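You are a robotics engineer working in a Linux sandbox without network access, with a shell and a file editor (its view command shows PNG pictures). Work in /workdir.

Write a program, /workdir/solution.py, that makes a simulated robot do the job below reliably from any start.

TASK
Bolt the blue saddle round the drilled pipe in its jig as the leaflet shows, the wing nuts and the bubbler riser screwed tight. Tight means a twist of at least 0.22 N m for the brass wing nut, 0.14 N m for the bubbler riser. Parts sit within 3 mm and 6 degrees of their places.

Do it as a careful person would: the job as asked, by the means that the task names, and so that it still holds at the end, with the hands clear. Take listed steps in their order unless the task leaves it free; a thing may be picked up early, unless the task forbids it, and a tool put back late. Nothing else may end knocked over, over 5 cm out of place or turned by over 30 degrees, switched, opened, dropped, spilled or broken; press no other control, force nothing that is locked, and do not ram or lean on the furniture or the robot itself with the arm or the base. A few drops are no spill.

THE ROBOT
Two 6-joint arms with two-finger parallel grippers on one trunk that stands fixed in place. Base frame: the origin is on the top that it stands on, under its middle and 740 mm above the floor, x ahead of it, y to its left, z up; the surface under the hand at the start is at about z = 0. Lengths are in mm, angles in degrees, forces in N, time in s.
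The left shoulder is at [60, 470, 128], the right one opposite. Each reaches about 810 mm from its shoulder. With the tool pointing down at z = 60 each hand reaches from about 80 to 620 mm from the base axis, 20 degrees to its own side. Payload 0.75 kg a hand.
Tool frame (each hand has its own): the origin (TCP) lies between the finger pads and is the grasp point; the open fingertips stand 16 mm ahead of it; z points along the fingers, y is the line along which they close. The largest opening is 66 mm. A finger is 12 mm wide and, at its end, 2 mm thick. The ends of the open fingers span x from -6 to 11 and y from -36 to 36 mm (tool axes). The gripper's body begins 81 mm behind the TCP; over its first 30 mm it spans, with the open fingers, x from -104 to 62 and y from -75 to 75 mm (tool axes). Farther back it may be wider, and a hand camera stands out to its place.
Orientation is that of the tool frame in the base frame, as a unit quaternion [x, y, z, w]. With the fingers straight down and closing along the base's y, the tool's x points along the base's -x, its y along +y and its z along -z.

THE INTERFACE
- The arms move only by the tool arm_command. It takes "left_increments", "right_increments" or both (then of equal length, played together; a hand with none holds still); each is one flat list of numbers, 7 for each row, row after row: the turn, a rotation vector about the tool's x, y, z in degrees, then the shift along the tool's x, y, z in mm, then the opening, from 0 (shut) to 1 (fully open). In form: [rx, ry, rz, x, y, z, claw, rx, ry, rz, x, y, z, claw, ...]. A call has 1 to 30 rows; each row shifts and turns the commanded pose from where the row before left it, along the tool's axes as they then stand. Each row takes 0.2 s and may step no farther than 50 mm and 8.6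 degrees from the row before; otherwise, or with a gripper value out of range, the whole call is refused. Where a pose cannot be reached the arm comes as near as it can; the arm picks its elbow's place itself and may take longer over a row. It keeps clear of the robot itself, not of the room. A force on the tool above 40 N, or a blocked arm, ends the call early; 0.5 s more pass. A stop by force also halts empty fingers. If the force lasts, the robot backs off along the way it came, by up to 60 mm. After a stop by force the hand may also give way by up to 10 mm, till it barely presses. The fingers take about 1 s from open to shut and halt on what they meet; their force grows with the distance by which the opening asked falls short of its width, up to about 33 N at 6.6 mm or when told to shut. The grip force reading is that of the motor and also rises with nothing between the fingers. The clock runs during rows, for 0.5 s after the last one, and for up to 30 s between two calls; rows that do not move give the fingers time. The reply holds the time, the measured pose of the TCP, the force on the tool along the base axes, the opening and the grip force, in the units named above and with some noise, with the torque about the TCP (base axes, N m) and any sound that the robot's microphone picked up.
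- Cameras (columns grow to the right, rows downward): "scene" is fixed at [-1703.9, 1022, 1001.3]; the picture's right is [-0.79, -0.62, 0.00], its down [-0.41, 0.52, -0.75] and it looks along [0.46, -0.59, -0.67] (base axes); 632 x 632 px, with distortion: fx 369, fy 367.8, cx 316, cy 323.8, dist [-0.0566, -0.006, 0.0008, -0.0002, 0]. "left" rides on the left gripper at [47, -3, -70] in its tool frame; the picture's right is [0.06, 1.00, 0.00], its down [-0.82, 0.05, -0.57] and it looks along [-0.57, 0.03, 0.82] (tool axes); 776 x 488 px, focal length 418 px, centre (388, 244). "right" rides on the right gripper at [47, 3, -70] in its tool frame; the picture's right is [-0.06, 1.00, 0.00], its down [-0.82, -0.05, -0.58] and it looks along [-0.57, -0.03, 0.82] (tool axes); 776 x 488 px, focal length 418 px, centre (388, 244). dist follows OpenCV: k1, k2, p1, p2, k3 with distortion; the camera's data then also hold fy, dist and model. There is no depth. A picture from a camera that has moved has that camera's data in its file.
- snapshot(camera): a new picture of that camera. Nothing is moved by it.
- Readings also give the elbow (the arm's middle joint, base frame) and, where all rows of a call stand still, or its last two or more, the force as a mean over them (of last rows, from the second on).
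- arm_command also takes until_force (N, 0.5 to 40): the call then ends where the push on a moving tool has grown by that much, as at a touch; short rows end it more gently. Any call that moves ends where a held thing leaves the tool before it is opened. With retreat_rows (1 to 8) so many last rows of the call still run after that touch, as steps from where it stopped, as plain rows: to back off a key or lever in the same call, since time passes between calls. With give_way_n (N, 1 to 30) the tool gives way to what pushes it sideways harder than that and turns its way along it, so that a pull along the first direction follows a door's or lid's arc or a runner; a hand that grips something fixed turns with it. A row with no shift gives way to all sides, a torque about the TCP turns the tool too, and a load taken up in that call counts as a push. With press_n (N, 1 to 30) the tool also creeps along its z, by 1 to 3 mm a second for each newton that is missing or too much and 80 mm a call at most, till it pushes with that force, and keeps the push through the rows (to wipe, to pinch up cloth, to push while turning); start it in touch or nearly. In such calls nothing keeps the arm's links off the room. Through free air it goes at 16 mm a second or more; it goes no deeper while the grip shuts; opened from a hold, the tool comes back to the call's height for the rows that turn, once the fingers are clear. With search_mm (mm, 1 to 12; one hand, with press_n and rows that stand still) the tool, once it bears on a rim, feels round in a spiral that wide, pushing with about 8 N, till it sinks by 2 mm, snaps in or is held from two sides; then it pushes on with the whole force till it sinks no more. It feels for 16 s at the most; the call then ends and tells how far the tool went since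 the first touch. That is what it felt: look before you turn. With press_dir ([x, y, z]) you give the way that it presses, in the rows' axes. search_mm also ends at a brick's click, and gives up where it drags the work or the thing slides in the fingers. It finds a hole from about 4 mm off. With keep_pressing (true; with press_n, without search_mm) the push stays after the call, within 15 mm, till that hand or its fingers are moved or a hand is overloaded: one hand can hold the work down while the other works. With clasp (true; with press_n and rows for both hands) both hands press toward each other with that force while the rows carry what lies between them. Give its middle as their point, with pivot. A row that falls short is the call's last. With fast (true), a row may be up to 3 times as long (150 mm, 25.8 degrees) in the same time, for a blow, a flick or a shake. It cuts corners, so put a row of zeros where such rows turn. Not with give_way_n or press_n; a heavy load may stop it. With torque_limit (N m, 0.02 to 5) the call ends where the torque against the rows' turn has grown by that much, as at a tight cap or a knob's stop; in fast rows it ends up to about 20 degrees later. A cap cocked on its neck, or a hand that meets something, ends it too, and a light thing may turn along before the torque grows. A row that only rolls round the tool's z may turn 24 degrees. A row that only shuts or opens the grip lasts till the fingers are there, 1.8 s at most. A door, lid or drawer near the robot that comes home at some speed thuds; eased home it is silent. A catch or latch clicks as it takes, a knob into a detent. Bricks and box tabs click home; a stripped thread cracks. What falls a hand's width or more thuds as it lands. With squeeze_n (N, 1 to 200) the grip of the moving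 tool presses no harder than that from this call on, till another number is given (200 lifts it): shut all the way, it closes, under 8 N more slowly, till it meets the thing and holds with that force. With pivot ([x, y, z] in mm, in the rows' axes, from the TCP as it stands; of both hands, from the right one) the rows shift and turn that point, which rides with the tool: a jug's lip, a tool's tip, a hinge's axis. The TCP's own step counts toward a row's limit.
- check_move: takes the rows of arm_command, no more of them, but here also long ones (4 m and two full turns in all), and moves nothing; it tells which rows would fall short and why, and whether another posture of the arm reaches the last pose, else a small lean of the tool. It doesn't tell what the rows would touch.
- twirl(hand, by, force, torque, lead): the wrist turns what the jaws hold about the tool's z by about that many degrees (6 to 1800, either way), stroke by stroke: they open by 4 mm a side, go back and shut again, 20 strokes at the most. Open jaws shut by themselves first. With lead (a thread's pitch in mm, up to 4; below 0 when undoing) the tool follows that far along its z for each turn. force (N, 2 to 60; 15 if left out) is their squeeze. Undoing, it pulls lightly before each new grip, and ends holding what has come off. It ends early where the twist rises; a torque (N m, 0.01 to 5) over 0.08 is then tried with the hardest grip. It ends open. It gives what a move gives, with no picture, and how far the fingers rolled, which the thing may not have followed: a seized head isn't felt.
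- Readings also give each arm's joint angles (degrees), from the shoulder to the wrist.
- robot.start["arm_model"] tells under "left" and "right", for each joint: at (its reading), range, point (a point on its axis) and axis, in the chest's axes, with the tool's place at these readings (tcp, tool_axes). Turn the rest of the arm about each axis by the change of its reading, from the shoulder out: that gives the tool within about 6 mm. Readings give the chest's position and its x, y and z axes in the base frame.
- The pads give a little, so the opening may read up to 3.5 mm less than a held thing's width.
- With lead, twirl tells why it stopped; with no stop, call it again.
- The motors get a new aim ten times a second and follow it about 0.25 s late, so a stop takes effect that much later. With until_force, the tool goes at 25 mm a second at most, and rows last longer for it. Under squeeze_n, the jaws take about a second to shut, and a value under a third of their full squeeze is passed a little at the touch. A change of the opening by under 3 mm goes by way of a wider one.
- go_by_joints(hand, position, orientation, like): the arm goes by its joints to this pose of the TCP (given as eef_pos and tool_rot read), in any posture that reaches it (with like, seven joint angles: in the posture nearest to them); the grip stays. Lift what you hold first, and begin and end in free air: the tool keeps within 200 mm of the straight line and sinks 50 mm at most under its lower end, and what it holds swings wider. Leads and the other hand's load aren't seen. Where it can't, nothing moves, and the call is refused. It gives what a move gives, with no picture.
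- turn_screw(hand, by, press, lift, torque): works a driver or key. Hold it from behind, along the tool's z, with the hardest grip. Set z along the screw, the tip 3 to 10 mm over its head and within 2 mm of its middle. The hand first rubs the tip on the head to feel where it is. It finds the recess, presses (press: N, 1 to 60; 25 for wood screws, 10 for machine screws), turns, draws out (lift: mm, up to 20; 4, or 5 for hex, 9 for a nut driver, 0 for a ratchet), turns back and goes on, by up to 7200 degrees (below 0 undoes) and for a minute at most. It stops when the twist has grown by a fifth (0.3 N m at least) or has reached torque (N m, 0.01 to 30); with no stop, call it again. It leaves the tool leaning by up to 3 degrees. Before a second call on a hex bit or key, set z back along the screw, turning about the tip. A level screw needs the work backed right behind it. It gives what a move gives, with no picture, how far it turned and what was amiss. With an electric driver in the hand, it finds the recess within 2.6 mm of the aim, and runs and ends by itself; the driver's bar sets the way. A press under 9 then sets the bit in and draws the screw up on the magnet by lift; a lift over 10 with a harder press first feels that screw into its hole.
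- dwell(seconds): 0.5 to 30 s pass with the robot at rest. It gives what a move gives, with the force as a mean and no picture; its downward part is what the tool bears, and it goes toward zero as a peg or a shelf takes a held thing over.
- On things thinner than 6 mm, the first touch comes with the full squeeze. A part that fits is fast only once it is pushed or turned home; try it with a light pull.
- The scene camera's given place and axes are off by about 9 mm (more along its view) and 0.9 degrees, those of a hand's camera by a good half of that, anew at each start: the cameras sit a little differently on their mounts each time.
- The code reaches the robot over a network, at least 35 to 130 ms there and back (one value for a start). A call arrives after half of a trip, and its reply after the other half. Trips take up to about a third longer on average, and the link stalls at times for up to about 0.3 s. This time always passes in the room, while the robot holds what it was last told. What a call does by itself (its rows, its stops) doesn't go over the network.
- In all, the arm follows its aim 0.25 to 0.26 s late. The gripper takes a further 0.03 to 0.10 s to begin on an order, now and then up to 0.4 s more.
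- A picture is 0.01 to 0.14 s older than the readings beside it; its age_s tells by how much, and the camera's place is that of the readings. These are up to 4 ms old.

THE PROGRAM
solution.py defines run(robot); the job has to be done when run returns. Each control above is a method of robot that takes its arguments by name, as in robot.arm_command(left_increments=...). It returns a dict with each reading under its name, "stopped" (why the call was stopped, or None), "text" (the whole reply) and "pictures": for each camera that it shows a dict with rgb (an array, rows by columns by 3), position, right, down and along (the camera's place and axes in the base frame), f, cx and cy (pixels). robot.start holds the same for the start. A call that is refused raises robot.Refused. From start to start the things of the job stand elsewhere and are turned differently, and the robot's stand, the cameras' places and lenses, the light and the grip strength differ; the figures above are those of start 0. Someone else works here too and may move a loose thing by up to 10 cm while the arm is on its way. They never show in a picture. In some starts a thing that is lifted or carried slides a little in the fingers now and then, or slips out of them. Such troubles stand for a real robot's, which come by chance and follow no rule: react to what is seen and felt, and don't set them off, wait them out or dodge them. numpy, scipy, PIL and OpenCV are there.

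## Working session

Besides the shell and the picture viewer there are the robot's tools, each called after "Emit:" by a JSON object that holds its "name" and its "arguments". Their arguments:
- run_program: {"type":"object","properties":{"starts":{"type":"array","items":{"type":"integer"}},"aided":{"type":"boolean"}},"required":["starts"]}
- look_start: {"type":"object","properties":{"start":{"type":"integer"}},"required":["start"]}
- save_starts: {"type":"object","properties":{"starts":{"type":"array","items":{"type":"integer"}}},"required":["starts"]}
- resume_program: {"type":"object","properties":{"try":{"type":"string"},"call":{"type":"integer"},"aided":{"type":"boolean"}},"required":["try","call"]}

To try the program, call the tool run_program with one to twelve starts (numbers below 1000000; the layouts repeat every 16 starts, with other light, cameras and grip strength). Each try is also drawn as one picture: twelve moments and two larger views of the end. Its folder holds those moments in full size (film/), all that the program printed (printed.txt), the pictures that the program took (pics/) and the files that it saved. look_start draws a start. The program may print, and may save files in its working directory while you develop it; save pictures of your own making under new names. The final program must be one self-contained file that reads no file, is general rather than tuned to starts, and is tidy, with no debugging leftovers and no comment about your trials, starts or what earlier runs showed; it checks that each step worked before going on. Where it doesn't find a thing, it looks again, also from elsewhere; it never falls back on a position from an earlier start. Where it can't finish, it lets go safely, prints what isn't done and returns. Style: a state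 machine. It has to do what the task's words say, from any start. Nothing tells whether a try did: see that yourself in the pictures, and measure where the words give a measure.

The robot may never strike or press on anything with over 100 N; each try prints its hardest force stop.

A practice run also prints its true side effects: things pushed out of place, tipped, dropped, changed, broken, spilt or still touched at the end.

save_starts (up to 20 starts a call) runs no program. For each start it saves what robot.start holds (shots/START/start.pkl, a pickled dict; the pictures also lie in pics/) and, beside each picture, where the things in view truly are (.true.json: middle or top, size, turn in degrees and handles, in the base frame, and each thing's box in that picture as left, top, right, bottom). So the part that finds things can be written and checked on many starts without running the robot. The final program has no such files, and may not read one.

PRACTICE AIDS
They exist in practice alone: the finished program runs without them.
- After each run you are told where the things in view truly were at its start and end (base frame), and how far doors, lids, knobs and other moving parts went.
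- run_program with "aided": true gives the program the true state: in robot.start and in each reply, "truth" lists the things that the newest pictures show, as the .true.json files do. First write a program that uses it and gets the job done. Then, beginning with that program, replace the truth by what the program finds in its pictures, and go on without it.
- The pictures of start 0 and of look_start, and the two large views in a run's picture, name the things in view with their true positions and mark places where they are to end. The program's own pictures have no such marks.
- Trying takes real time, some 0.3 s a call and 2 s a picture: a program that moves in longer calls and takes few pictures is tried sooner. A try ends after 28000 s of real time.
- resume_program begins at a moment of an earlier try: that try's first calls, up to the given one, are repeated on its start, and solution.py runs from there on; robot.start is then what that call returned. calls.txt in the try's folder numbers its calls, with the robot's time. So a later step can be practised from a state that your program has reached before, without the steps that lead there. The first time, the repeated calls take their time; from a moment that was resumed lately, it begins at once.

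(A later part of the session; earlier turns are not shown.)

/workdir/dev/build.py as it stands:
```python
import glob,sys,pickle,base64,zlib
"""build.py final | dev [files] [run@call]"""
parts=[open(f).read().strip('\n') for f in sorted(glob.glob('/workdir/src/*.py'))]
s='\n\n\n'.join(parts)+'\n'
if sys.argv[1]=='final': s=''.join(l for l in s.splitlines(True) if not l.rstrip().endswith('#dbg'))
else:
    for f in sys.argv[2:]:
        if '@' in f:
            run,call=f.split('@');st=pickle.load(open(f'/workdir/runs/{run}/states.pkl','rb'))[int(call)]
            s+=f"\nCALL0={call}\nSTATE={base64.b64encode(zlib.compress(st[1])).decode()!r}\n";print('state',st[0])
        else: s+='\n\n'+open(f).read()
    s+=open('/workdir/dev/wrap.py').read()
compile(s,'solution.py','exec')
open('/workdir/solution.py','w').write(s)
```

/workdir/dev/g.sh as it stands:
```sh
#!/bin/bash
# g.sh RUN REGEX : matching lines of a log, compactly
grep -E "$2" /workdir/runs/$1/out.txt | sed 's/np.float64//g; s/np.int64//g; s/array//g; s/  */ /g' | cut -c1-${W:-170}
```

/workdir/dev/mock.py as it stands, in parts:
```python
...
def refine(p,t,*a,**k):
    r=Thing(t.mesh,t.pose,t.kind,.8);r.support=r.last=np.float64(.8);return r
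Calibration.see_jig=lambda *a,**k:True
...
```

```bash
cd /workdir; cat src/f_models.py; ls runs | tr '\n' ' '; du -sh runs; df -h /workdir | tail -1; cat dev/wrap.py
```

```text
# ---------------------------------------------------------------- the things of the job

POST_X, POST_TOP, BOARD_TOP = 40.0, 40.0, 16.0
FLANGE, FLANGE_GAP, PIPE_RADIUS, PRINT_ANGLE = 4.6, 2.5, 16.7, 50.0


def jig_solids():
    """x runs from post to post, y along the pipe."""
    solids = [block(-62.2, 62.2, -125.15, 125.15, 0, BOARD_TOP, lines={0: 0.15})]
    for a in (-1, 1):
        post = [circle(13, BOARD_TOP), circle(13, POST_TOP), hexagon(14.4, POST_TOP), hexagon(14.4, POST_TOP - 5)]
        solids += [Solid(post, trust=0.15, lines={0: 0, 1: 2, 2: 1, 3: 0}).moved(pose(x=a * POST_X)),
                   block(-29.85, 29.85, a * 101.4, a * 115.9, BOARD_TOP, 50.3, trust=0.5, lines={0: 0}),
                   block(-29.85, 29.85, a * 80.1, a * 101.4, BOARD_TOP, 28.8, trust=0.3, lines={0: 0})]
        for b in (-1, 1):
            solids += [block(b * 17.8, b * 29.85, a * 80.1, a * 101.4, 28.8, 44.1, trust=0.3, lines={0: 0}),
                       spot(3.4, 12, 2).moved(pose(b * 53.5, a * 116.8, BOARD_TOP + 0.3))]
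    return solids


def arch():
    """Half a saddle, about the pipe's axis (x)."""
    inner, outer, top = 16.9, 21.4, FLANGE_GAP + FLANGE
    a, b = (np.linspace(s, np.pi - s, 13) for s in (np.arcsin(top / outer), np.arcsin(FLANGE_GAP / inner)))
    bend = np.c_[-outer * np.cos(a), outer * np.sin(a), -inner * np.cos(b), inner * np.sin(b)]
    return strap(24, [(-53, top, -53, FLANGE_GAP), *bend, (53, top, 53, FLANGE_GAP)])


def bolt_holes(z):
    return [spot(4.75, trust=1.5).moved(pose(y=side * POST_X, z=z)) for side in (-1, 1)]


def pipe_solids():
    mouth = circle(6.2, 0, 24)
    mouth[:, 2] = np.sqrt(PIPE_RADIUS ** 2 - mouth[:, 1] ** 2)
    tube = lathe([(13.3, -100), (PIPE_RADIUS, -100), (PIPE_RADIUS, 100), (13.3, 100)], 48, lines={0: 0.5, 3: 0.5})
    return [tube.moved(pose(ry=90)), Solid([mouth, mouth + [0, 0, 0.02]], trust=0, lines={1: 3})]


def nut_solids():
    wing = [(7.6, 4.2), (11.2, 6.5), (15.4, 12), (17.25, 19.1), (15.1, 22.6), (9.8, 22.1), (8.8, 20.4), (6.25, 12.7)]
    wing = Solid([[(x, y, z) for x, z in wing] for y in (1.5, -1.5)])
    return [lathe([(8.15, 0), (6.65, 12.7), (4.25, 12.7), (4.25, 1)], 24, lines={0: 0.3, 3: 0}), wing, wing.moved(pose(rz=180))]


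def rack_solids():
    """The board with a ridge under each washer and a holder at its other end."""
    ridges = [block(-22, 22, y - 4, y + 4, 8, 16, trust=0.3, lines={0: 0}) for y in RIDGES]
    holder = lathe([(12, 8), (12, 16), (6.35, 16), (6.35, 8)], 24, trust=0.5, lines={0: 0, 3: 0})
    return [block(-26, 26, -85, 85, 0, 8, lines={0: 0.2}), *ridges, holder.moved(pose(y=55))]


def cradle_solids():
    """The pipe rest: two V-blocks on a bar."""
    cheek = Solid([[(x, 19.5, 4), (x, 28, 12.5), (x, 19.5, 21), (x, 11, 12.5)] for x in (-10, 10)])
    solids = [block(-55, 55, -7, 7, 0, 8, lines={0: 0.3})]
    for x in (-65, 65):
        solids += [block(x - 10, x + 10, -28, 28, 0, 8, trust=0.5), cheek.moved(pose(x)), cheek.moved(pose(x, rz=180))]
    return solids


RIDGES = (0.0, -55.0)
TURRET = Mesh([lathe([(108, 0), (108, 20), (76, 20), (76, 75), (58, 75), (58, 160)], 16)])
MAST = Mesh([lathe([(55, 0), (55, 60), (40, 60), (40, 560)], 16)])
CRADLE = Mesh(cradle_solids())
LEAFLET = Mesh([Solid([[(0, y, 0), (193, y, 0), (153, y, 265)] for y in (210, -210)], lines={0: 0.3, 1: 0.3})])
JIG = Mesh(jig_solids())
RACK = Mesh(rack_solids())
BOARDS = {JIG: BOARD_TOP, RACK: 8.0}
BOLT = Mesh([Solid([hexagon(13.05, 0, 6), hexagon(13.05, 5.3, 6)], lines={0: 0.2}),
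             lathe([(4, 5.3), (4, 29.3), (3, 31.2)], 24, lines={0: 0.3, 2: 1.5})])
LOWER = Mesh([arch().moved(pose(z=22.2, ry=180)), block(-24, 24, -11.75, 11.75, 0, 4, trust=0.2), *bolt_holes(19.7)])
PIPE = Mesh(pipe_solids())
GROMMET = Mesh([lathe([(5.5, 0), (5.5, 8.5), (11, 8.5), (11, 10.8), (7, 10.8), (7, 20.3), (6.2, 21.2), (3.3, 21.2), (3.3, 12)],
                      24, lines={0: 0.2, 3: 0.4, 4: 0.2, 6: 0.3, 7: 2, 8: 0})])
OUTLET = Mesh([arch().moved(pose(z=-FLANGE_GAP)), *bolt_holes(FLANGE),
               lathe([(14.55, 12), (14.55, 43.4), (14, 44), (11.9, 44), (10.9, 43), (10.9, 22)], lines={0: 0, 5: 0})])
WASHER = Mesh([lathe([(10, 0), (10, 1.8), (4.5, 1.8), (4.5, 0)], 32, lines={0: 0.1, 3: 0})])
NUT = Mesh(nut_solids())
RISER = Mesh([lathe([(10.3, 0), (10.5, 14), (10.5, 62.7)], lines={0: 0.3, 1: 0, 2: 0}),
              lathe([(13.5, 62.7), (12.4, 79.8)], trust=0.3),
              lathe([(11, 84.7), (11, 86.5), (4, 88)], lines={0: 0.3, 2: 0})])
002_start1 003_start1 004_start1 005_start1 006_start9 007_start9 008_start11 009_start0 009_start13 009_start2 009_start5 010_start13 010_start2 010_start5 010_start9 011_start13 011_start9 012_start13 013_start13 014_start9 015_start9 016_start3 016_start4 016_start6 016_start7 017_start3 018_start3 019_start3 020_start1 020_start3 021_start3 022_start8 023_start21 024_start25 024_start37 025_start26 025_start28 025_start30 025_start31 026_start16 026_start18 026_start20 026_start41 026_start42 026_start53 027_start20 1.7G	runs
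/dev/vda        252G  3.2G   78G   4% /


# ======== dev wrapper
import pickle, contextlib, traceback, io, base64, zlib, sys, time as _time
np.set_printoptions(suppress=True, linewidth=200, precision=2)
class Log:
    def __init__(s,r): s.r=r; s.start=r.start; s.log=[('start',{},s.strip(r.start))]; s.Refused=r.Refused; s.n=0; s.shots=0; s.fits=[]; s.states={}; s.last_truth=r.start.get('truth') or []
    def strip(s,d): return {k:({c:{a:b for a,b in p.items() if a!='rgb'} for c,p in v.items()} if k=='pictures' else v) for k,v in d.items()}
    def __getattr__(s,n):
        if n.startswith('__'): raise AttributeError(n)
        def f(**kw):
            s.n+=1
            d=getattr(s.r,n)(**kw); s.log.append((n,kw,s.strip(d))); s.shots+=n=='snapshot'
            if d.get('truth'): s.last_truth=d['truth']
            if d.get('stopped') or 'out of reach' in d['text'] or d.get('sound') or d.get('sounds'): print('   !',s.n,d.get('stopped'),[l for l in d['text'].split('\n') if not l.startswith(('left_','right_','chest','time'))])
            return d
        return f
_look=Arm.look
def _look2(s):
    p=_look(s);p.index=LOG.shots-1;return p
Arm.look=_look2
_refine=refine
def refine(pictures,thing,*a,**k):
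    r=_refine(pictures,thing,*a,**k)
    LOG.fits.append((thing.kind.name,[(getattr(p,'index',-1),p.view@r.pose,p.view@thing.pose) for p in pictures],r.merit,r.pose));return r
def _shared():
    out={k:v for k,v in globals().items() if isinstance(v,(Mesh,Kind))}
    return {**out,'LOG':LOG}
class _P(pickle.Pickler):
    def persistent_id(s,o):
        if isinstance(o,(Mesh,Kind,Log)): return next((('g',k) for k,v in _shared().items() if v is o),None)
        if isinstance(o,type) and globals().get(o.__name__) is o and o.__module__==Arm.__module__: return ('g',o.__name__)
        if isinstance(o,Picture): return ('g','_nothing')
_nothing=None
class _U(pickle.Unpickler):
    def persistent_load(s,k): return globals()[k[1]]
def checkpoint(name,obj):
    b=io.BytesIO();_P(b).dump(obj);LOG.states[CALL0+LOG.n]=(name,b.getvalue());print(f'== {name} @ call {CALL0+LOG.n} shot {LOG.shots}')
def restored():
    return _U(io.BytesIO(zlib.decompress(base64.b64decode(STATE)))).load()
def truth(name):
    return [(o['centre'],o['yaw'],o['tilt'],o['foot_top_z']) for o in LOG.last_truth if o['name'].endswith(name)]
CALL0=globals().get('CALL0',0);STATE=globals().get('STATE')
_body=globals().get('body') or run
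def run(robot):
    robot=Log(robot);globals()['LOG']=robot;t0=_time.process_time()
    try:
        with open('out.txt','w') as f, contextlib.redirect_stdout(f):
            try: _body(robot)
            except Exception: traceback.print_exc(file=f); print('CRASH',traceback.format_exc()[-200:])
    finally:
        pickle.dump(robot.log,open('log.pkl','wb'));pickle.dump(robot.fits,open('fits.pkl','wb'));pickle.dump(robot.states,open('states.pkl','wb'))
    print(''.join(open('out.txt').readlines()[-2:])[-300:],'cpu',round(_time.process_time()-t0))
```

```bash
cd /workdir; python3 dev/build.py dev; mkdir -p keep/src_028; cp src/* keep/src_028/; wc solution.py
```

```text
  2201  13544 112346 solution.py
```

Emit:
{"name": "run_program", "arguments": {"starts": [57,34,36,32,69,46]}}

```text
start 57: the program ran to its end; ended at 1034 s after 652 calls; force stops 0; side effects: none; picture: runs/028_start57/film.png
truly, at the start (base frame, mm): lower saddle half middle [175.0, -68.0, 10.0], turned 18.0 degrees; drilled pipe middle [437.0, -463.0, 17.0], turned -79.0 degrees; saddle outlet middle [76.0, -314.0, 22.0], turned 13.0 degrees; saddle bolt middle [412.0, -85.0, 15.0], turned 51.0 degrees; brass wing nut middle [323.0, -479.0, 12.0], turned -121.0 degrees; bubbler riser middle [260.0, -335.0, 44.0], turned -7.0 degrees; valve leaflet middle [629.0, 460.0, 133.0], turned -90.0 degrees; torn diaphragm middle [440.0, 330.0, 16.0], turned -90.0 degrees; green valve bonnet middle [350.0, 650.0, 29.0], turned -90.0 degrees; pipe rest middle [425.0, -190.0, 11.0], turned -90.0 degrees; tray middle [380.0, 225.0, 12.0], turned -90.0 degrees; test gauge middle [245.0, -600.0, 44.0], turned -90.0 degrees; new diaphragm middle [270.0, 245.0, 16.0],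 turned -90.0 degrees; pump parts board middle [160.0, -600.0, 10.0], turned -90.0 degrees
truly, at the end (base frame, mm): drilled pipe middle [300.0, -190.0, 48.0], turned 90.0 degrees; saddle outlet middle [300.0, -190.0, 72.0], turned 90.0 degrees; saddle bolt middle [260.0, -190.0, 51.0], turned -96.0 degrees; saddle washer middle [260.0, -190.0, 56.0], turned 128.0 degrees; brass wing nut middle [340.0, -190.0, 68.0], turned -16.0 degrees; brass wing nut middle [260.0, -190.0, 69.0], turned 125.0 degrees; bubbler riser middle [301.0, -190.0, 127.0], turned 176.0 degrees; valve leaflet middle [629.0, 460.0, 133.0], turned -90.0 degrees; pipe rest middle [425.0, -190.0, 11.0], turned -90.0 degrees; torn diaphragm middle [440.0, 330.0, 16.0], turned -90.0 degrees; green valve bonnet middle [350.0, 650.0, 29.0], turned -90.0 degrees; tray middle [380.0, 225.0, 12.0], turned -90.0 degrees; new diaphragm middle [270.0, 245.0, 16.0], turned -90.0 degrees; saddle leaflet middle [622.0, -88.0, 133.0], turned -90.0 degrees; washer board middle [357.0, 74.0, 8.0], turned -75.0 degrees
>> finish None 1033.0
Done: the saddle is bolted round the pipe; the wing nuts and the riser are tight.
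 cpu 152

start 34: the program ran to its end; ended at 1463 s after 959 calls; force stops 0; side effects: none; picture: runs/028_start34/film.png
truly, at the start (base frame, mm): lower saddle half middle [182.0, 92.0, 10.0], turned 134.0 degrees; drilled pipe middle [429.0, -124.0, 25.0], turned -97.0 degrees; orange grommet middle [422.0, 98.0, 19.0], turned -56.0 degrees; saddle outlet middle [140.0, -306.0, 22.0], turned 106.0 degrees; saddle bolt middle [384.0, 16.0, 15.0], turned -9.0 degrees; saddle washer middle [283.0, 115.0, 17.0], turned -92.0 degrees; saddle bolt middle [450.0, -326.0, 15.0], turned 166.0 degrees; saddle washer middle [338.0, 113.0, 17.0], turned -92.0 degrees; brass wing nut middle [498.0, -419.0, 12.0], turned -3.0 degrees; brass wing nut middle [358.0, -414.0, 12.0], turned 123.0 degrees; bubbler riser middle [228.0, -453.0, 44.0], turned -104.0 degrees; washer board middle [338.0, 113.0, 8.0], turned -92.0 degrees; pipe rest middle [428.0, -124.0, 11.0], turned -97.0 degrees; new diaphragm middle [270.0, 245.0, 16.0], turned -90.0 degrees; tray middle [380.0, 225.0, 12.0], turned -90.0 degrees; test gauge middle [245.0, -600.0, 44.0], turned -90.0 degrees
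truly, at the end (base frame, mm): drilled pipe middle [300.0, -189.0, 49.0], turned -90.0 degrees; orange grommet middle [300.0, -190.0, 68.0], turned 16.0 degrees; saddle outlet middle [299.0, -189.0, 73.0], turned 90.0 degrees; saddle bolt middle [260.0, -190.0, 51.0], turned -36.0 degrees; saddle washer middle [260.0, -190.0, 56.0], turned 135.0 degrees; saddle washer middle [339.0, -189.0, 57.0], turned 56.0 degrees; brass wing nut middle [260.0, -190.0, 69.0], turned -53.0 degrees; brass wing nut middle [340.0, -190.0, 70.0], turned 150.0 degrees; bubbler riser middle [299.0, -189.0, 128.0], turned 90.0 degrees; valve leaflet middle [629.0, 460.0, 133.0], turned -90.0 degrees; torn diaphragm middle [440.0, 330.0, 16.0], turned -90.0 degrees; green valve bonnet middle [350.0, 650.0, 29.0], turned -90.0 degrees; pipe rest middle [428.0, -124.0, 11.0], turned -97.0 degrees; tray middle [380.0, 225.0, 12.0], turned -90.0 degrees; saddle leaflet middle [608.0, -163.0, 133.0], turned -90.0 degrees; new diaphragm middle [270.0, 245.0, 16.0], turned -90.0 degrees
>> finish None 1461.9
Done: the saddle is bolted round the pipe; the wing nuts and the riser are tight.
 cpu 272

start 36: the program ran to its end; ended at 538 s after 415 calls; force stops 0; side effects: none; picture: runs/028_start36/film.png
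truly, at the start (base frame, mm): lower saddle half middle [152.0, -136.0, 10.0], turned -28.0 degrees; drilled pipe middle [420.0, -174.0, 25.0], turned -91.0 degrees; saddle outlet middle [509.0, -514.0, 22.0], turned -5.0 degrees; saddle bolt middle [357.0, -440.0, 15.0], turned -18.0 degrees; bubbler riser middle [359.0, -493.0, 44.0], turned -151.0 degrees; valve leaflet middle [629.0, 460.0, 133.0], turned -90.0 degrees; torn diaphragm middle [440.0, 330.0, 16.0], turned -90.0 degrees; green valve bonnet middle [350.0, 650.0, 29.0], turned -90.0 degrees; test gauge middle [245.0, -600.0, 44.0], turned -90.0 degrees; tray middle [380.0, 225.0, 12.0], turned -90.0 degrees; pipe rest middle [419.0, -174.0, 11.0], turned -91.0 degrees; new diaphragm middle [270.0, 245.0, 16.0], turned -90.0 degrees; pump parts board middle [160.0, -600.0, 10.0], turned -90.0 degrees; saddle leaflet middle [607.0, -117.0, 133.0], turned -87.0 degrees; washer board middle [352.0, 119.0, 8.0], turned -87.0 degrees
truly, at the end (base frame, mm): lower saddle half middle [299.0, -191.0, 36.0], turned 90.0 degrees; drilled pipe middle [299.0, -191.0, 48.0], turned -90.0 degrees; saddle outlet middle [299.0, -191.0, 72.0], turned 90.0 degrees; saddle bolt middle [260.0, -190.0, 51.0], turned 90.0 degrees; saddle washer middle [322.0, 59.0, 1.0], turned -82.0 degrees; brass wing nut middle [207.0, -238.0, 12.0], turned 165.0 degrees; bubbler riser middle [359.0, -493.0, 44.0], turned -151.0 degrees; valve leaflet middle [629.0, 460.0, 133.0], turned -90.0 degrees; torn diaphragm middle [440.0, 330.0, 16.0], turned -90.0 degrees; green valve bonnet middle [350.0, 650.0, 29.0], turned -90.0 degrees; washer board middle [355.0, 118.0, 8.0], turned -87.0 degrees; tray middle [380.0, 225.0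, 12.0], turned -90.0 degrees; new diaphragm middle [270.0, 245.0, 16.0], turned -90.0 degrees; pipe rest middle [420.0, -174.0, 11.0], turned -91.0 degrees; saddle leaflet middle [607.0, -117.0, 133.0], turned -87.0 degrees
Not done: washer, wing nut, wing nut, bubbler riser - the washer can't be set down as it is held
The part in the hand could not be set down with care: the washer can't be set down as it is held
 cpu 103

start 32: the program ran to its end; ended at 429 s after 328 calls; force stops 0; side effects: none; picture: runs/028_start32/film.png
truly, at the start (base frame, mm): lower saddle half middle [94.0, -146.0, 10.0], turned 149.0 degrees; drilled pipe middle [470.0, -127.0, 17.0], turned 90.0 degrees; saddle outlet middle [212.0, -448.0, 22.0], turned 105.0 degrees; brass wing nut middle [330.0, -552.0, 12.0], turned 142.0 degrees; bubbler riser middle [434.0, -507.0, 44.0], turned -47.0 degrees; valve leaflet middle [629.0, 460.0, 133.0], turned -90.0 degrees; torn diaphragm middle [440.0, 330.0, 16.0], turned -90.0 degrees; green valve bonnet middle [350.0, 650.0, 29.0], turned -90.0 degrees; test gauge middle [245.0, -600.0, 44.0], turned -90.0 degrees; pipe rest middle [425.0, -190.0, 11.0], turned -90.0 degrees; tray middle [380.0, 225.0, 12.0], turned -90.0 degrees; saddle leaflet middle [607.0, -191.0, 133.0], turned -91.0 degrees; new diaphragm middle [270.0, 245.0, 16.0], turned -90.0 degrees; pump parts board middle [160.0, -600.0, 10.0], turned -90.0 degrees
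truly, at the end (base frame, mm): lower saddle half middle [299.0, -190.0, 36.0], turned 90.0 degrees; drilled pipe middle [299.0, -190.0, 48.0], turned 90.0 degrees; orange grommet middle [299.0, -191.0, 67.0], turned -69.0 degrees; saddle outlet middle [300.0, -191.0, 72.0], turned 90.0 degrees; saddle bolt middle [260.0, -190.0, 51.0], turned 150.0 degrees; saddle washer middle [335.0, 51.0, 1.0], turned -100.0 degrees; brass wing nut middle [170.0, -265.0, 12.0], turned -150.0 degrees; bubbler riser middle [434.0, -507.0, 44.0], turned -47.0 degrees; valve leaflet middle [629.0, 460.0, 133.0], turned -90.0 degrees; torn diaphragm middle [440.0, 330.0, 16.0], turned -90.0 degrees; green valve bonnet middle [350.0, 650.0, 29.0], turned -90.0 degrees; washer board middle [377.0, 121.0, 8.0], turned -91.0 degrees; tray middle [380.0, 225.0, 12.0], turned -90.0 degrees; new diaphragm middle [270.0, 245.0, 16.0], turned -90.0 degrees; pipe rest middle [425.0, -190.0, 11.0], turned -90.0 degrees; saddle leaflet middle [607.0, -191.0, 133.0], turned -91.0 degrees
Not done: washer, wing nut, wing nut, bubbler riser - the washer can't be set down as it is held
The part in the hand could not be set down with care: the washer can't be set down as it is held
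 cpu 88

start 69: the program ran to its end; ended at 677 s after 512 calls; force stops 0; side effects: none; picture: runs/028_start69/film.png
truly, at the start (base frame, mm): lower saddle half middle [160.0, -40.0, 10.0], turned 0.0 degrees; drilled pipe middle [420.0, -96.0, 25.0], turned -91.0 degrees; orange grommet middle [437.0, 110.0, 10.0], turned -111.0 degrees; saddle outlet middle [109.0, -263.0, 22.0], turned 24.0 degrees; saddle bolt middle [291.0, 44.0, 15.0], turned 32.0 degrees; saddle washer middle [285.0, 107.0, 17.0], turned -93.0 degrees; saddle washer middle [340.0, 104.0, 17.0], turned -93.0 degrees; brass wing nut middle [374.0, -227.0, 12.0], turned 98.0 degrees; brass wing nut middle [344.0, -354.0, 12.0], turned -157.0 degrees; bubbler riser middle [450.0, -431.0, 44.0], turned 168.0 degrees; washer board middle [340.0, 104.0, 8.0], turned -93.0 degrees; pipe rest middle [419.0, -96.0, 11.0], turned -91.0 degrees; test gauge middle [245.0, -600.0, 44.0], turned -90.0 degrees; new diaphragm middle [270.0, 245.0, 16.0], turned -90.0 degrees; tray middle [380.0, 225.0, 12.0], turned -90.0 degrees; saddle leaflet middle [578.0, -156.0, 133.0], turned -90.0 degrees
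truly, at the end (base frame, mm): lower saddle half middle [301.0, -189.0, 36.0], turned -90.0 degrees; drilled pipe middle [301.0, -190.0, 48.0], turned -90.0 degrees; orange grommet middle [301.0, -190.0, 67.0], turned 50.0 degrees; saddle outlet middle [301.0, -191.0, 72.0], turned -90.0 degrees; saddle bolt middle [260.0, -190.0, 51.0], turned 30.0 degrees; saddle washer middle [281.0, 108.0, 17.0], turned -92.0 degrees; saddle bolt middle [340.0, -190.0, 51.0], turned -150.0 degrees; saddle washer middle [215.0, -139.0, 1.0], turned -26.0 degrees; brass wing nut middle [374.0, -227.0, 12.0], turned 98.0 degrees; brass wing nut middle [344.0, -354.0, 12.0], turned -157.0 degrees; bubbler riser middle [450.0, -431.0, 44.0], turned 168.0 degrees; valve leaflet middle [629.0, 460.0, 133.0], turned -90.0 degrees; torn diaphragm middle [440.0, 330.0, 16.0], turned -90.0 degrees; tray middle [380.0, 225.0, 12.0], turned -90.0 degrees; new diaphragm middle [270.0, 245.0, 16.0], turned -90.0 degrees; pipe rest middle [419.0, -96.0, 11.0], turned -91.0 degrees
Not done: washer, washer, wing nut, wing nut, bubbler riser - the washer can't be set down as it is held
The part in the hand could not be set down with care: the washer can't be set down as it is held
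 cpu 129

start 46: the program ran to its end; ended at 1024 s after 638 calls; force stops 0; side effects: none; picture: runs/028_start46/film.png
truly, at the start (base frame, mm): lower saddle half middle [301.0, -6.0, 10.0], turned -122.0 degrees; drilled pipe middle [430.0, -184.0, 25.0], turned -88.0 degrees; orange grommet middle [424.0, -11.0, 11.0], turned -52.0 degrees; saddle outlet middle [486.0, -458.0, 22.0], turned 14.0 degrees; saddle bolt middle [370.0, -137.0, 15.0], turned -37.0 degrees; saddle washer middle [299.0, 121.0, 17.0], turned -93.0 degrees; brass wing nut middle [442.0, -363.0, 12.0], turned 9.0 degrees; bubbler riser middle [186.0, -108.0, 44.0], turned 157.0 degrees; washer board middle [299.0, 121.0, 8.0], turned -93.0 degrees; pipe rest middle [429.0, -184.0, 11.0], turned -88.0 degrees; new diaphragm middle [270.0, 245.0, 16.0], turned -90.0 degrees; tray middle [380.0, 225.0, 12.0], turned -90.0 degrees; saddle leaflet middle [612.0, -140.0, 133.0], turned -91.0 degrees; test gauge middle [245.0, -600.0, 44.0], turned -90.0 degrees; torn diaphragm middle [440.0, 330.0, 16.0], turned -90.0 degrees
truly, at the end (base frame, mm): lower saddle half middle [300.0, -191.0, 37.0], turned 90.0 degrees; drilled pipe middle [300.0, -191.0, 49.0], turned -90.0 degrees; orange grommet middle [299.0, -191.0, 68.0], turned -54.0 degrees; saddle outlet middle [300.0, -190.0, 72.0], turned 90.0 degrees; saddle bolt middle [260.0, -190.0, 51.0], turned 85.0 degrees; saddle washer middle [260.0, -190.0, 56.0], turned 120.0 degrees; saddle washer middle [340.0, -190.0, 56.0], turned -1.0 degrees; brass wing nut middle [260.0, -190.0, 69.0], turned -64.0 degrees; bubbler riser middle [300.0, -190.0, 127.0], turned -72.0 degrees; valve leaflet middle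 [629.0, 460.0, 133.0], turned -90.0 degrees; torn diaphragm middle [440.0, 330.0, 16.0], turned -90.0 degrees; green valve bonnet middle [350.0, 650.0, 29.0], turned -90.0 degrees; pipe rest middle [429.0, -184.0, 11.0], turned -88.0 degrees; tray middle [380.0, 225.0, 12.0], turned -90.0 degrees; saddle leaflet middle [612.0, -140.0, 133.0], turned -91.0 degrees; new diaphragm middle [270.0, 245.0, 16.0], turned -90.0 degrees
>> finish None 1023.4
Done: the saddle is bolted round the pipe; the wing nuts and the riser are tight.
 cpu 141
```

```bash
cd /workdir; for r in 36 32; do echo "=== $r"; awk '/== choose washer/{f=1} f' runs/028_start$r/out.txt | sed 's/np.float64//g; s/np.int64//g; s/array//g; s/  */ /g' | cut -c1-170 | head -60; done
```

```text
=== 36
== choose washer @ call 359 shot 78
>> fetch washer 464.7
 grip washer 5.8 (([0. , 0. , 0.9]), ([ 2.5, 0. , 12.5]), ((270), (24), (0), (0)))
 pick 16 True 0.93 0.99 [ 0.02 0.38 -0.32 -0.03 0.04 3.45]
 pick 2 True 0.82 0.98 [ 0.09 -0.06 0.18 -0.09 0.03 0.19]
 settled [-0.27 0.17 0.66 0.03 0.01 0.17]
 shut 18.4 27.9 [-0.47 0.17 0.56 0.03 0.01 0.17]
 load 0.52 18.4 [ 0.67 -0.04 -0.03 0.01 -1.31 -0.73]
>> fit washer 477.9
 slid? 0.46 0.48 [ 0.2 -0.07 -0.9 -0.27 -5.6 -2.28]
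 load 0.46 18.4 [ 0.02 -0.03 -0.53 -0.07 -0.71 -0.17]
 seated bolt 0.0 0.0 [ 0. -0. 0. -0. 0. -0.] [39.69 -0.37 34.86 0.12 -0.31 4.5 ] []
 slid? 0.47 0.5 [ 0.05 0.06 -0.33 -0.04 -6.96 -0.9 ]
 load 0.47 18.4 [ 0.03 0.04 -0.13 0.05 -1.35 0.11]
 gate 11.8 (0, 0) [-0. -0.] jig 0.8392167084057804 [ 0.05 0.44 14.28 0.18 -0.1 0.26]
 at [-0.44 -0.59 7.21 -0.33 0.65 0.34] [-1.1, -1.2, -0.1]
 at [-0.41 -0.12 4.16 -0.5 0.96 0.27] [-2.1, -0.3, 1.3]
 slid? 0.46 0.45 [ 0.27 0.02 -0.76 -0.07 -7.61 -1.4 ]
 load 0.46 18.4 [ 0.02 -0.02 -0.14 -0.02 -0.11 -0.05]
>> check washer 503.5
 seated washer 0.53 0.91 [ 0.28 -0.09 -0.61 -0.45 0.64 -0.04] [39.8 -0.54 53.79 -0.08 0.81 60.24] []
 seated bolt 0.63 0.66 [ 0.11 0.12 0. 0.01 0.26 -0.35] [39.8 -0.25 34.86 0.14 -0.05 4.15] []
 seated saddle outlet 0.81 0.81 [ 0.09 -0.1 0.18 0.16 0.55 0.08] [ -1.04 -0.91 49.17 -1.05 1.06 -89.96] []
 seated bolt 0.0 0.0 [-0. -0. 0. 0. -0. -0.] [-39.75 -0.47 34.99 -0.72 -0.54 120.69] []
>> choose washer 503.5
== choose washer @ call 388 shot 85
>> fetch washer 503.5
 grip washer 8.6 (([0. , 0. , 0.9]), ([ 2.5, 0. , 10.5]), ((255), (24), (0), (0)))
 pick 16 True 0.93 0.98 [ 0.08 0.7 -0.46 -0.02 0.05 -5.07]
 pick 2 True 0.91 0.97 [-0.1 -0.23 0.62 -0.1 -0.08 2.73]
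 settled [-0.21 0.24 -2.3 -0.12 0.22 0.11]
 shut 18.7 28.0 [ 0.5 1.43 -2.03 0.03 0.19 0.11]
 load 0.64 18.7 [ 0.92 -0.1 0.17 -0.04 -0.63 0.33]
>> fit washer 520.1
TROUBLE the washer can't be fitted as it is held
>> recover washer 520.1
>> set_down washer 522.8
TROUBLE the washer can't be set down as it is held
>> recover washer 522.8
>> set_down washer 525.3
TROUBLE the washer can't be set down as it is held
>> recover washer 525.3
>> set_down washer 527.9
TROUBLE the washer can't be set down as it is held
>> recover washer 527.9
>> set_down washer 528.8
TROUBLE the washer can't be set down as it is held
>> recover washer 528.8
>> set_down washer 529.7
TROUBLE the washer can't be set down as it is held
>> recover washer 529.7
>> set_down washer 530.6
TROUBLE the washer can't be set down as it is held
>> recover washer 530.6
>> set_down washer 533.1
TROUBLE the washer can't be set down as it is held
>> recover washer 533.1
>> set_down washer 534.0
TROUBLE the washer can't be set down as it is held
>> give_up washer 534.0
=== 32
== choose washer @ call 275 shot 65
>> fetch washer 361.5
 grip washer 6.7 (([0. , 0. , 0.9]), ([ 2.5, 0. , 12.5]), ((255), (24), (0), (0)))
 pick 16 True 0.93 0.98 [-0.49 -0.54 -0.94 -0.04 0.05 0.76]
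 pick 2 True 0.89 0.95 [-0.04 -0.24 0.58 0.03 0.02 -2.44]
 settled [ 0.33 0.15 0.33 0.15 -0.01 0.15]
 shut 18.9 27.7 [ 0.33 1.04 0.52 0.22 -0.1 0.14]
 load 0.75 18.9 [ 0.87 -0.19 -0.15 0.17 -2.6 1.23]
>> fit washer 373.8
 load 0.86 18.9 [-0.28 -0.02 0.2 0.09 1.17 0.54]
 seated bolt 0.0 0.0 [ 0. 0. -0. 0. -0. 0.] [ 39.85 -0.12 34.8 0.6 -0.2 -58.15] []
 load 0.88 18.9 [-0.08 -0.09 0.08 0.05 0.66 0.24]
 gate 11.8 (0, 0) [-0. 0.] jig 0.9081491364276052 [ 0.39 0.48 14.27 -0.19 -0.08 0.18]
 at [-0.23 0.69 7.25 -0.27 0.42 0.29] [-2.1, -2.2, 0.7]
 at [-1.23 -0.09 3.74 -0.73 0.85 0.23] [0.6, -0.5, 1.0]
 load 0.78 18.9 [ 0.05 -0.08 -0.12 0.16 -0.07 0.56]
>> check washer 394.0
 seated washer 0.9 0.9 [ 0.81 0.13 -3.04 0.75 1.32 -0.02] [ 40.42 -0.22 51.36 1.98 -0.54 149.85] []
 seated bolt 0.65 0.65 [ 0.19 0.16 0.04 -0.37 0.4 -0.1 ] [ 40.04 0.04 34.84 0.07 -0.02 -58.25] []
 seated saddle outlet 0.83 0.83 [ 0.44 -0.09 0.19 -0.1 1.19 -0.11] [-0.79 -0.86 49.28 1.6 1.81 89.95] []
 seated bolt 0.0 0.0 [-0. 0. -0. -0. -0. -0.] [-40.29 0.16 34.9 1.46 -0.16 -0.25] []
>> choose washer 394.0
== choose washer @ call 300 shot 72
>> fetch washer 394.0
 grip washer 10.7 (([0. , 0. , 0.9]), ([ 2.5, 0. , 10.5]), ((255), (24), (0), (0)))
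 pick 16 True 0.91 0.96 [-0.59 -0.57 -1.36 -0.08 0.01 -1.17]
 pick 2 True 0.91 0.9 [ 0.05 0.03 0.15 -0.22 0.14 1.99]
 settled [-0.23 0.59 -0.53 0.15 0.12 0.17]
 shut 19.0 28.1 [-0.3 0.89 -0.41 0.38 0.16 0.27]
 load 0.81 19.0 [ 1.84 -0.21 0.01 0.1 -2.43 0.9 ]
>> fit washer 410.1
TROUBLE the washer can't be fitted as it is held
>> recover washer 410.1
>> set_down washer 412.8
TROUBLE the washer can't be set down as it is held
>> recover washer 412.8
>> set_down washer 415.3
TROUBLE the washer can't be set down as it is held
>> recover washer 415.3
>> set_down washer 417.8
TROUBLE the washer can't be set down as it is held
>> recover washer 417.8
>> set_down washer 420.3
TROUBLE the washer can't be set down as it is held
>> recover washer 420.3
>> set_down washer 421.2
TROUBLE the washer can't be set down as it is held
>> recover washer 421.2
>> set_down washer 422.1
TROUBLE the washer can't be set down as it is held
>> recover washer 422.1
>> set_down washer 423.1
TROUBLE the washer can't be set down as it is held
>> recover washer 423.1
>> set_down washer 424.0
TROUBLE the washer can't be set down as it is held
>> recover washer 424.0
>> set_down washer 424.9
TROUBLE the washer can't be set down as it is held
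>> give_up washer 424.9
```

```bash
cd /workdir; for r in 57 34 36 32 69 46; do echo "=== $r"; W=150 dev/g.sh 028_start$r 'TROUBLE|!|wound|refused' | head -60; done
```

```text
=== 57
 ! 159 stopped in row 13 (right hand): the held thing left the tool; the commanded pose is now the measured one ["right joints allow a turn about the 
TROUBLE the pipe is not in the hand
 wound 825 False 4.2
 wound 827 False 4.0
 wound 905 False 1.1
 wound 905 False 1.1
 ! 516 stopped in row 25 (right hand): the torque grew by the amount asked; the commanded pose is now the measured one ["right joints allow a turn abo
 ! 517 stopped in row 2 (right hand): the held thing left the tool; the commanded pose is now the measured one ["right joints allow a turn about the t
TROUBLE the arm was stopped
 ! 526 stopped in row 9 (right hand): the torque grew by the amount asked; the commanded pose is now the measured one ["right joints allow a turn abou
 wound 40 True 1.2
 ! 547 stopped in row 9 (right hand): the torque grew by the amount asked; the commanded pose is now the measured one ["right joints allow a turn abou
 wound 19 True -0.5
 ! 634 stopped in row 15 (right hand): the torque grew by the amount asked; the commanded pose is now the measured one ["right joints allow a turn abo
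 wound 751 True 1.5
 ! 646 stopped in row 3 (right hand): the torque grew by the amount asked; the commanded pose is now the measured one ["right joints allow a turn abou
 wound 2 True 2.0
=== 34
TROUBLE the pipe does not lie true
TROUBLE the grommet sits badly
TROUBLE the grommet does not go in
 ! 380 stopped in row 2 (right hand): the held thing left the tool; the commanded pose is now the measured one ["right joints allow a turn about the t
TROUBLE the arm was stopped
TROUBLE the pipe does not lie true
TROUBLE the grommet sits badly
TROUBLE the grommet sits badly
TROUBLE the saddle outlet is not where it was
 wound 825 False 4.4
 wound 825 False 4.2
 wound 904 False 0.7
 wound 904 False 0.9
 ! 849 stopped in row 21 (right hand): the torque grew by the amount asked; the commanded pose is now the measured one ["right joints allow a turn abo
 wound 338 True 0.0
 ! 869 stopped in row 5 (right hand): the torque grew by the amount asked; the commanded pose is now the measured one ["right joints allow a turn abou
 wound 38 True 1.9
 ! 889 stopped in row 4 (right hand): the torque grew by the amount asked; the commanded pose is now the measured one ["right joints allow a turn abou
 wound 30 True 3.5
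 ! 941 stopped in row 15 (right hand): the torque grew by the amount asked; the commanded pose is now the measured one ["right joints allow a turn abo
 wound 749 True 2.2
 ! 954 stopped in row 2 (right hand): the torque grew by the amount asked; the commanded pose is now the measured one ["right joints allow a turn abou
 wound 2 True 2.3
=== 36
 ! 139 stopped in row 10 (right hand): the held thing left the tool; the commanded pose is now the measured one ["right joints allow a turn about the 
TROUBLE the lower saddle half is not in the hand
TROUBLE the washer can't be fitted as it is held
TROUBLE the washer can't be set down as it is held
TROUBLE the washer can't be set down as it is held
TROUBLE the washer can't be set down as it is held
TROUBLE the washer can't be set down as it is held
TROUBLE the washer can't be set down as it is held
TROUBLE the washer can't be set down as it is held
TROUBLE the washer can't be set down as it is held
TROUBLE the washer can't be set down as it is held
=== 32
TROUBLE the washer can't be fitted as it is held
TROUBLE the washer can't be set down as it is held
TROUBLE the washer can't be set down as it is held
TROUBLE the washer can't be set down as it is held
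TROUBLE the washer can't be set down as it is held
TROUBLE the washer can't be set down as it is held
TROUBLE the washer can't be set down as it is held
TROUBLE the washer can't be set down as it is held
TROUBLE the washer can't be set down as it is held
TROUBLE the washer can't be set down as it is held
=== 69
TROUBLE the grommet is not where it was
 ! 377 stopped in row 9 (right hand): the held thing left the tool; the commanded pose is now the measured one ["right joints allow a turn about the t
TROUBLE the saddle outlet is not in the hand
TROUBLE the washer is not where it was
TROUBLE the washer can't be fitted as it is held
TROUBLE the washer can't be set down as it is held
TROUBLE the washer can't be set down as it is held
TROUBLE the washer can't be set down as it is held
TROUBLE the washer can't be set down as it is held
TROUBLE the washer can't be set down as it is held
=== 46
 wound 825 False 3.6
 wound 825 False 3.6
 wound 905 False 1.3
 wound 905 False 1.1
 ! 455 stopped in row 23 (right hand): the torque grew by the amount asked; the commanded pose is now the measured one ["right joints allow a turn abo
 wound 344 True 0.6
 ! 473 stopped in row 9 (right hand): the torque grew by the amount asked; the commanded pose is now the measured one ["right joints allow a turn abou
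 wound 24 True 1.7
 ! 485 stopped in row 9 (right hand): the torque grew by the amount asked; the commanded pose is now the measured one ["right joints allow a turn abou
 wound 198 True 0.8
 ! 541 stopped in row 4 (right hand): the torque grew by the amount asked; the commanded pose is now the measured one ["right joints allow a turn abou
 wound 33 True 2.2
 ! 555 stopped in row 4 (right hand): the torque grew by the amount asked; the commanded pose is now the measured one ["right joints allow a turn abou
 wound 37 True 3.7
 ! 620 stopped in row 15 (right hand): the torque grew by the amount asked; the commanded pose is now the measured one ["right joints allow a turn abo
 wound 748 True 0.9
 ! 633 stopped in row 2 (right hand): the torque grew by the amount asked; the commanded pose is now the measured one ["right joints allow a turn abou
 wound 2 True 1.8
```

```bash
cd /workdir; for r in 46 34; do echo "=== $r"; W=150 dev/g.sh 028_start$r 'seated wing|wound|seated bubb' | tail -26; done; echo; awk '/stopped in row 25/{f=1} f' runs/028_start57/out.txt | sed 's/np.float64//g; s/np.int64//g; s/array//g; s/  */ /g' | cut -c1-150 | head -40
```

```text
=== 46
 seated wing nut 0.72 0.81 [-0.46 0.46 -0.57 -0.92 0.87 4.36] [ 40.18 0.32 62.63 -1.44 -0.35 -111.48] []
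 seated wing nut 0.45 0.76 [-0.41 0.72 -0.83 0.33 0.45 4.27] [ -39.75 0.49 62.37 -0.18 0.61 -102.55] []
 seated wing nut 0.61 0.8 [-0.56 0.74 -1.27 1.11 0.08 3.98] [ -39.9 0.52 61.93 0.7 1.07 -102.84] []
 seated wing nut 0.74 0.74 [-0.15 -0.26 0.05 1.71 -0.68 -0.28] [ 40.02 0.05 62.69 0.37 0.84 -111.76] []
 wound 825 False 3.6
 seated wing nut 0.76 0.76 [ 0.07 -0.22 0.73 0.64 -0.53 0.13] [ -39.83 0.3 62.66 1.64 1.25 -102.7 ] []
 wound 825 False 3.6
 seated wing nut 0.76 0.77 [-0.16 -0.1 0.85 0.61 0.97 3.9 ] [ 40.46 -0.24 60.67 0.29 1.13 -33.36] []
 wound 905 False 1.3
 seated wing nut 0.76 0.78 [-0.22 0.27 0.67 0.65 0.71 4.07] [-39.57 0.04 60.47 0.48 0.85 -24.16] []
 wound 905 False 1.1
 seated wing nut 0.71 0.75 [-0.02 -0.16 0.5 -0. 0.29 4.91] [ 40.6 -0.3 58.03 -0.09 0.28 -32.88] []
 wound 344 True 0.6
 seated wing nut 0.73 0.77 [-0.36 0.42 0.69 0.07 0.7 7.13] [-39.7 0.19 58.02 -0.09 0.7 -21.59] []
 wound 24 True 1.7
 seated wing nut 0.67 0.74 [-0.1 0.04 0.9 -0.14 0.57 6.72] [ 40.53 -0.11 57.73 -0.22 0.55 -10.21] []
 wound 198 True 0.8
 seated wing nut 0.64 0.68 [-1.1 0.49 0.6 -0.44 -0.56 6.68] [-40.44 0.28 58.53 -0.9 0.26 141.08] []
 wound 33 True 2.2
 seated wing nut 0.73 0.77 [-0.9 0.25 3.02 -0.52 -0.33 5.75] [ 39.74 0.12 60.06 -0.43 -0.44 -22.2 ] []
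 wound 37 True 3.7
 seated bubbler riser 0.73 0.73 [ 0.75 0.48 -1.31 0.24 0.37 0.05] [ 1.31 0.1 87.29 -0.19 0.49 -111.65] []
 seated bubbler riser 0.71 0.71 [-0.61 -0.12 -0.01 0.08 0.35 0.05] [ 0.7 -0. 87.28 -0.48 0.8 -111.6 ] []
 wound 748 True 0.9
 seated bubbler riser 0.76 0.76 [-0.62 -0.35 0.92 -0. -0.16 0.06] [ 0.08 -0.34 84.44 -0.32 0.68 -111.54] []
 wound 2 True 1.8
=== 34
 seated wing nut 0.78 0.78 [ 0.42 0.15 0.34 -0.07 0.36 3.87] [ 40.33 0.39 63.54 -0.4 0.16 -110.59] []
 seated wing nut 0.78 0.78 [-0.32 0.3 0.38 -0.53 0.53 3.92] [ -39.86 0.34 63.58 -0.85 -0.1 -101.65] []
 seated wing nut 0.75 0.75 [-0.17 -0.78 -0.16 0.57 -0.47 0.1 ] [ -40.05 -0.44 63.42 -0.02 0.06 -101.55] []
 wound 825 False 4.4
 seated wing nut 0.71 0.71 [-0.36 -0.71 -0.27 0.5 -0.06 -0.03] [ 39.96 -0.32 63.26 0.01 0.6 -110.62] []
 wound 825 False 4.2
 seated wing nut 0.65 0.68 [ 0.22 -0.24 -0.56 -0.59 -0.68 3.71] [-39.33 -0.21 59.99 -0.43 -0.8 -23.15] []
 wound 904 False 0.7
 seated wing nut 0.68 0.7 [ 0.94 -0.33 -0.21 -0.33 -0.47 3.2 ] [ 40.84 -0.11 60.19 -0.18 -0.55 -32.95] []
 wound 904 False 0.9
 seated wing nut 0.64 0.68 [ 0.44 -0.48 0.36 -0.05 0.13 3.08] [ 40.34 -0.25 57.42 -0.09 0.11 -33.39] []
 wound 338 True 0.0
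 seated wing nut 0.63 0.66 [-0.67 0.16 1.35 -1.16 -0.82 3.84] [-40.21 0.21 58.21 -0.96 -1.06 -22.95] []
 wound 38 True 1.9
 seated wing nut 0.38 0.43 [ 0.1 -0.15 0.01 -1.19 1.04 3.79] [40. 0.09 56.25 -1.27 0.94 -7.77] []
 seated wing nut 0.6 0.68 [-0.52 -0.06 3.52 -1.62 -1.44 3.79] [39.39 0.19 59.76 -1.5 -1.58 -7.77] []
 wound 30 True 3.5
 seated bubbler riser 0.63 0.63 [ 1.25 0.17 -0.12 -0.35 0.29 -0.03] [ -1.1 -0.75 88.48 -0.51 -0.14 -110.71] []
 seated bubbler riser 0.62 0.62 [-0.15 0.32 0.11 0.65 0.31 -0.07] [ -1.24 -0.43 88.59 -0.37 0.7 -110.77] []
 wound 749 True 2.2
 seated bubbler riser 0.62 0.62 [-0.65 -1.36 0.08 -0.76 0.03 0.04] [ -1.92 -1.78 84.91 -0.92 -0. -110.74] []
 wound 2 True 2.3

 ! 516 stopped in row 25 (right hand): the torque grew by the amount asked; the commanded pose is now the measured one ["right joints allow a turn abo
 drive False 0.6 83.6 [0.0, 0.01, 0.03] [1.1, 0.5, -0.5] [ 1.83 -0.03 -0.21] 16.5 []
 ! 517 stopped in row 2 (right hand): the held thing left the tool; the commanded pose is now the measured one ["right joints allow a turn about the t
TROUBLE the arm was stopped
>> recover wing nut 813.0
>> choose wing nut 816.4
== choose wing nut @ call 520 shot 120
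>> review wing nut 816.4
>> choose wing nut 816.4
== choose wing nut @ call 520 shot 120
>> tighten wing nut 816.4
 seated wing nut 0.78 0.78 [ 0.08 -0.3 0.21 -0.39 -0.5 5.09] [-39.15 -0.26 57.53 -0.26 -0.58 -21.66] []
 ! 526 stopped in row 9 (right hand): the torque grew by the amount asked; the commanded pose is now the measured one ["right joints allow a turn abou
 drive False 1.3 -47.5 [0.05, -0.02, 0.06] [-0.8, 0.0, -0.9] [-1.89 0.82 0.07] 16.0 []
 twist -43.5 -42.9 [0.01, 0.04, 0.08] 16.1 1.0
 twist -39.5 -39.2 [0.03, -0.05, 0.25] 16.8 5.1
 twist -35.5 -35.7 [-0.01, 0.05, 0.38] 16.8 5.0
 twist -31.5 -31.7 [-0.01, 0.0, 0.4] 17.0 5.4
 twist -27.5 -27.7 [-0.04, 0.0, 0.36] 16.9 5.6
 twist -23.5 -23.6 [-0.11, 0.01, 0.46] 16.9 5.4
 twist -19.5 -20.2 [0.05, -0.08, 0.51] 17.5 6.0
 wound 40 True 1.2
>> choose wing nut 840.0
== choose wing nut @ call 535 shot 121
>> tighten wing nut 840.0
 seated wing nut 0.36 0.45 [ 0.53 0.21 -0.97 0.38 -0.62 4.88] [ 40.4 -0.07 55.86 0.56 -0.47 -31.26] []
 seated wing nut 0.71 0.77 [ 0.24 0.2 -1.1 0.4 1.09 31.15] [40.11 -0.08 55.73 0.04 1.14 -4.99] []
 ! 547 stopped in row 9 (right hand): the torque grew by the amount asked; the commanded pose is now the measured one ["right joints allow a turn abou
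 drive False -0.5 -79.3 [0.12, -0.11, 0.33] [-1.2, -0.7, -2.3] [-0.54 0.71 -0.54] 14.7 []
 twist -75.3 -74.5 [0.01, -0.08, 0.12] 16.8 3.0
 twist -71.3 -71.3 [0.06, -0.15, 0.42] 16.9 7.8
 twist -67.3 -67.9 [-0.02, -0.13, 0.58] 16.9 7.6
 wound 19 True -0.5
>> choose wing nut 874.0
== choose bubbler riser @ call 552 shot 124
>> fetch bubbler riser 874.0
 grip bubbler riser 1.2 (([ 0., 0., 72.]), ([2.5, 0. , 8. ]), ((30), (0), (0), (0)))
 pick 16 True 0.7 0.72 [-0.23 -0.17 0.32 0.06 -0.19 -0.86]
 pick 2 True 0.72 0.73 [-0.67 -0.42 -0.32 -0.27 0.55 -3.64]
 settled [-0.42 -0.28 -0.04 -0.32 0.37 -0.46]
```

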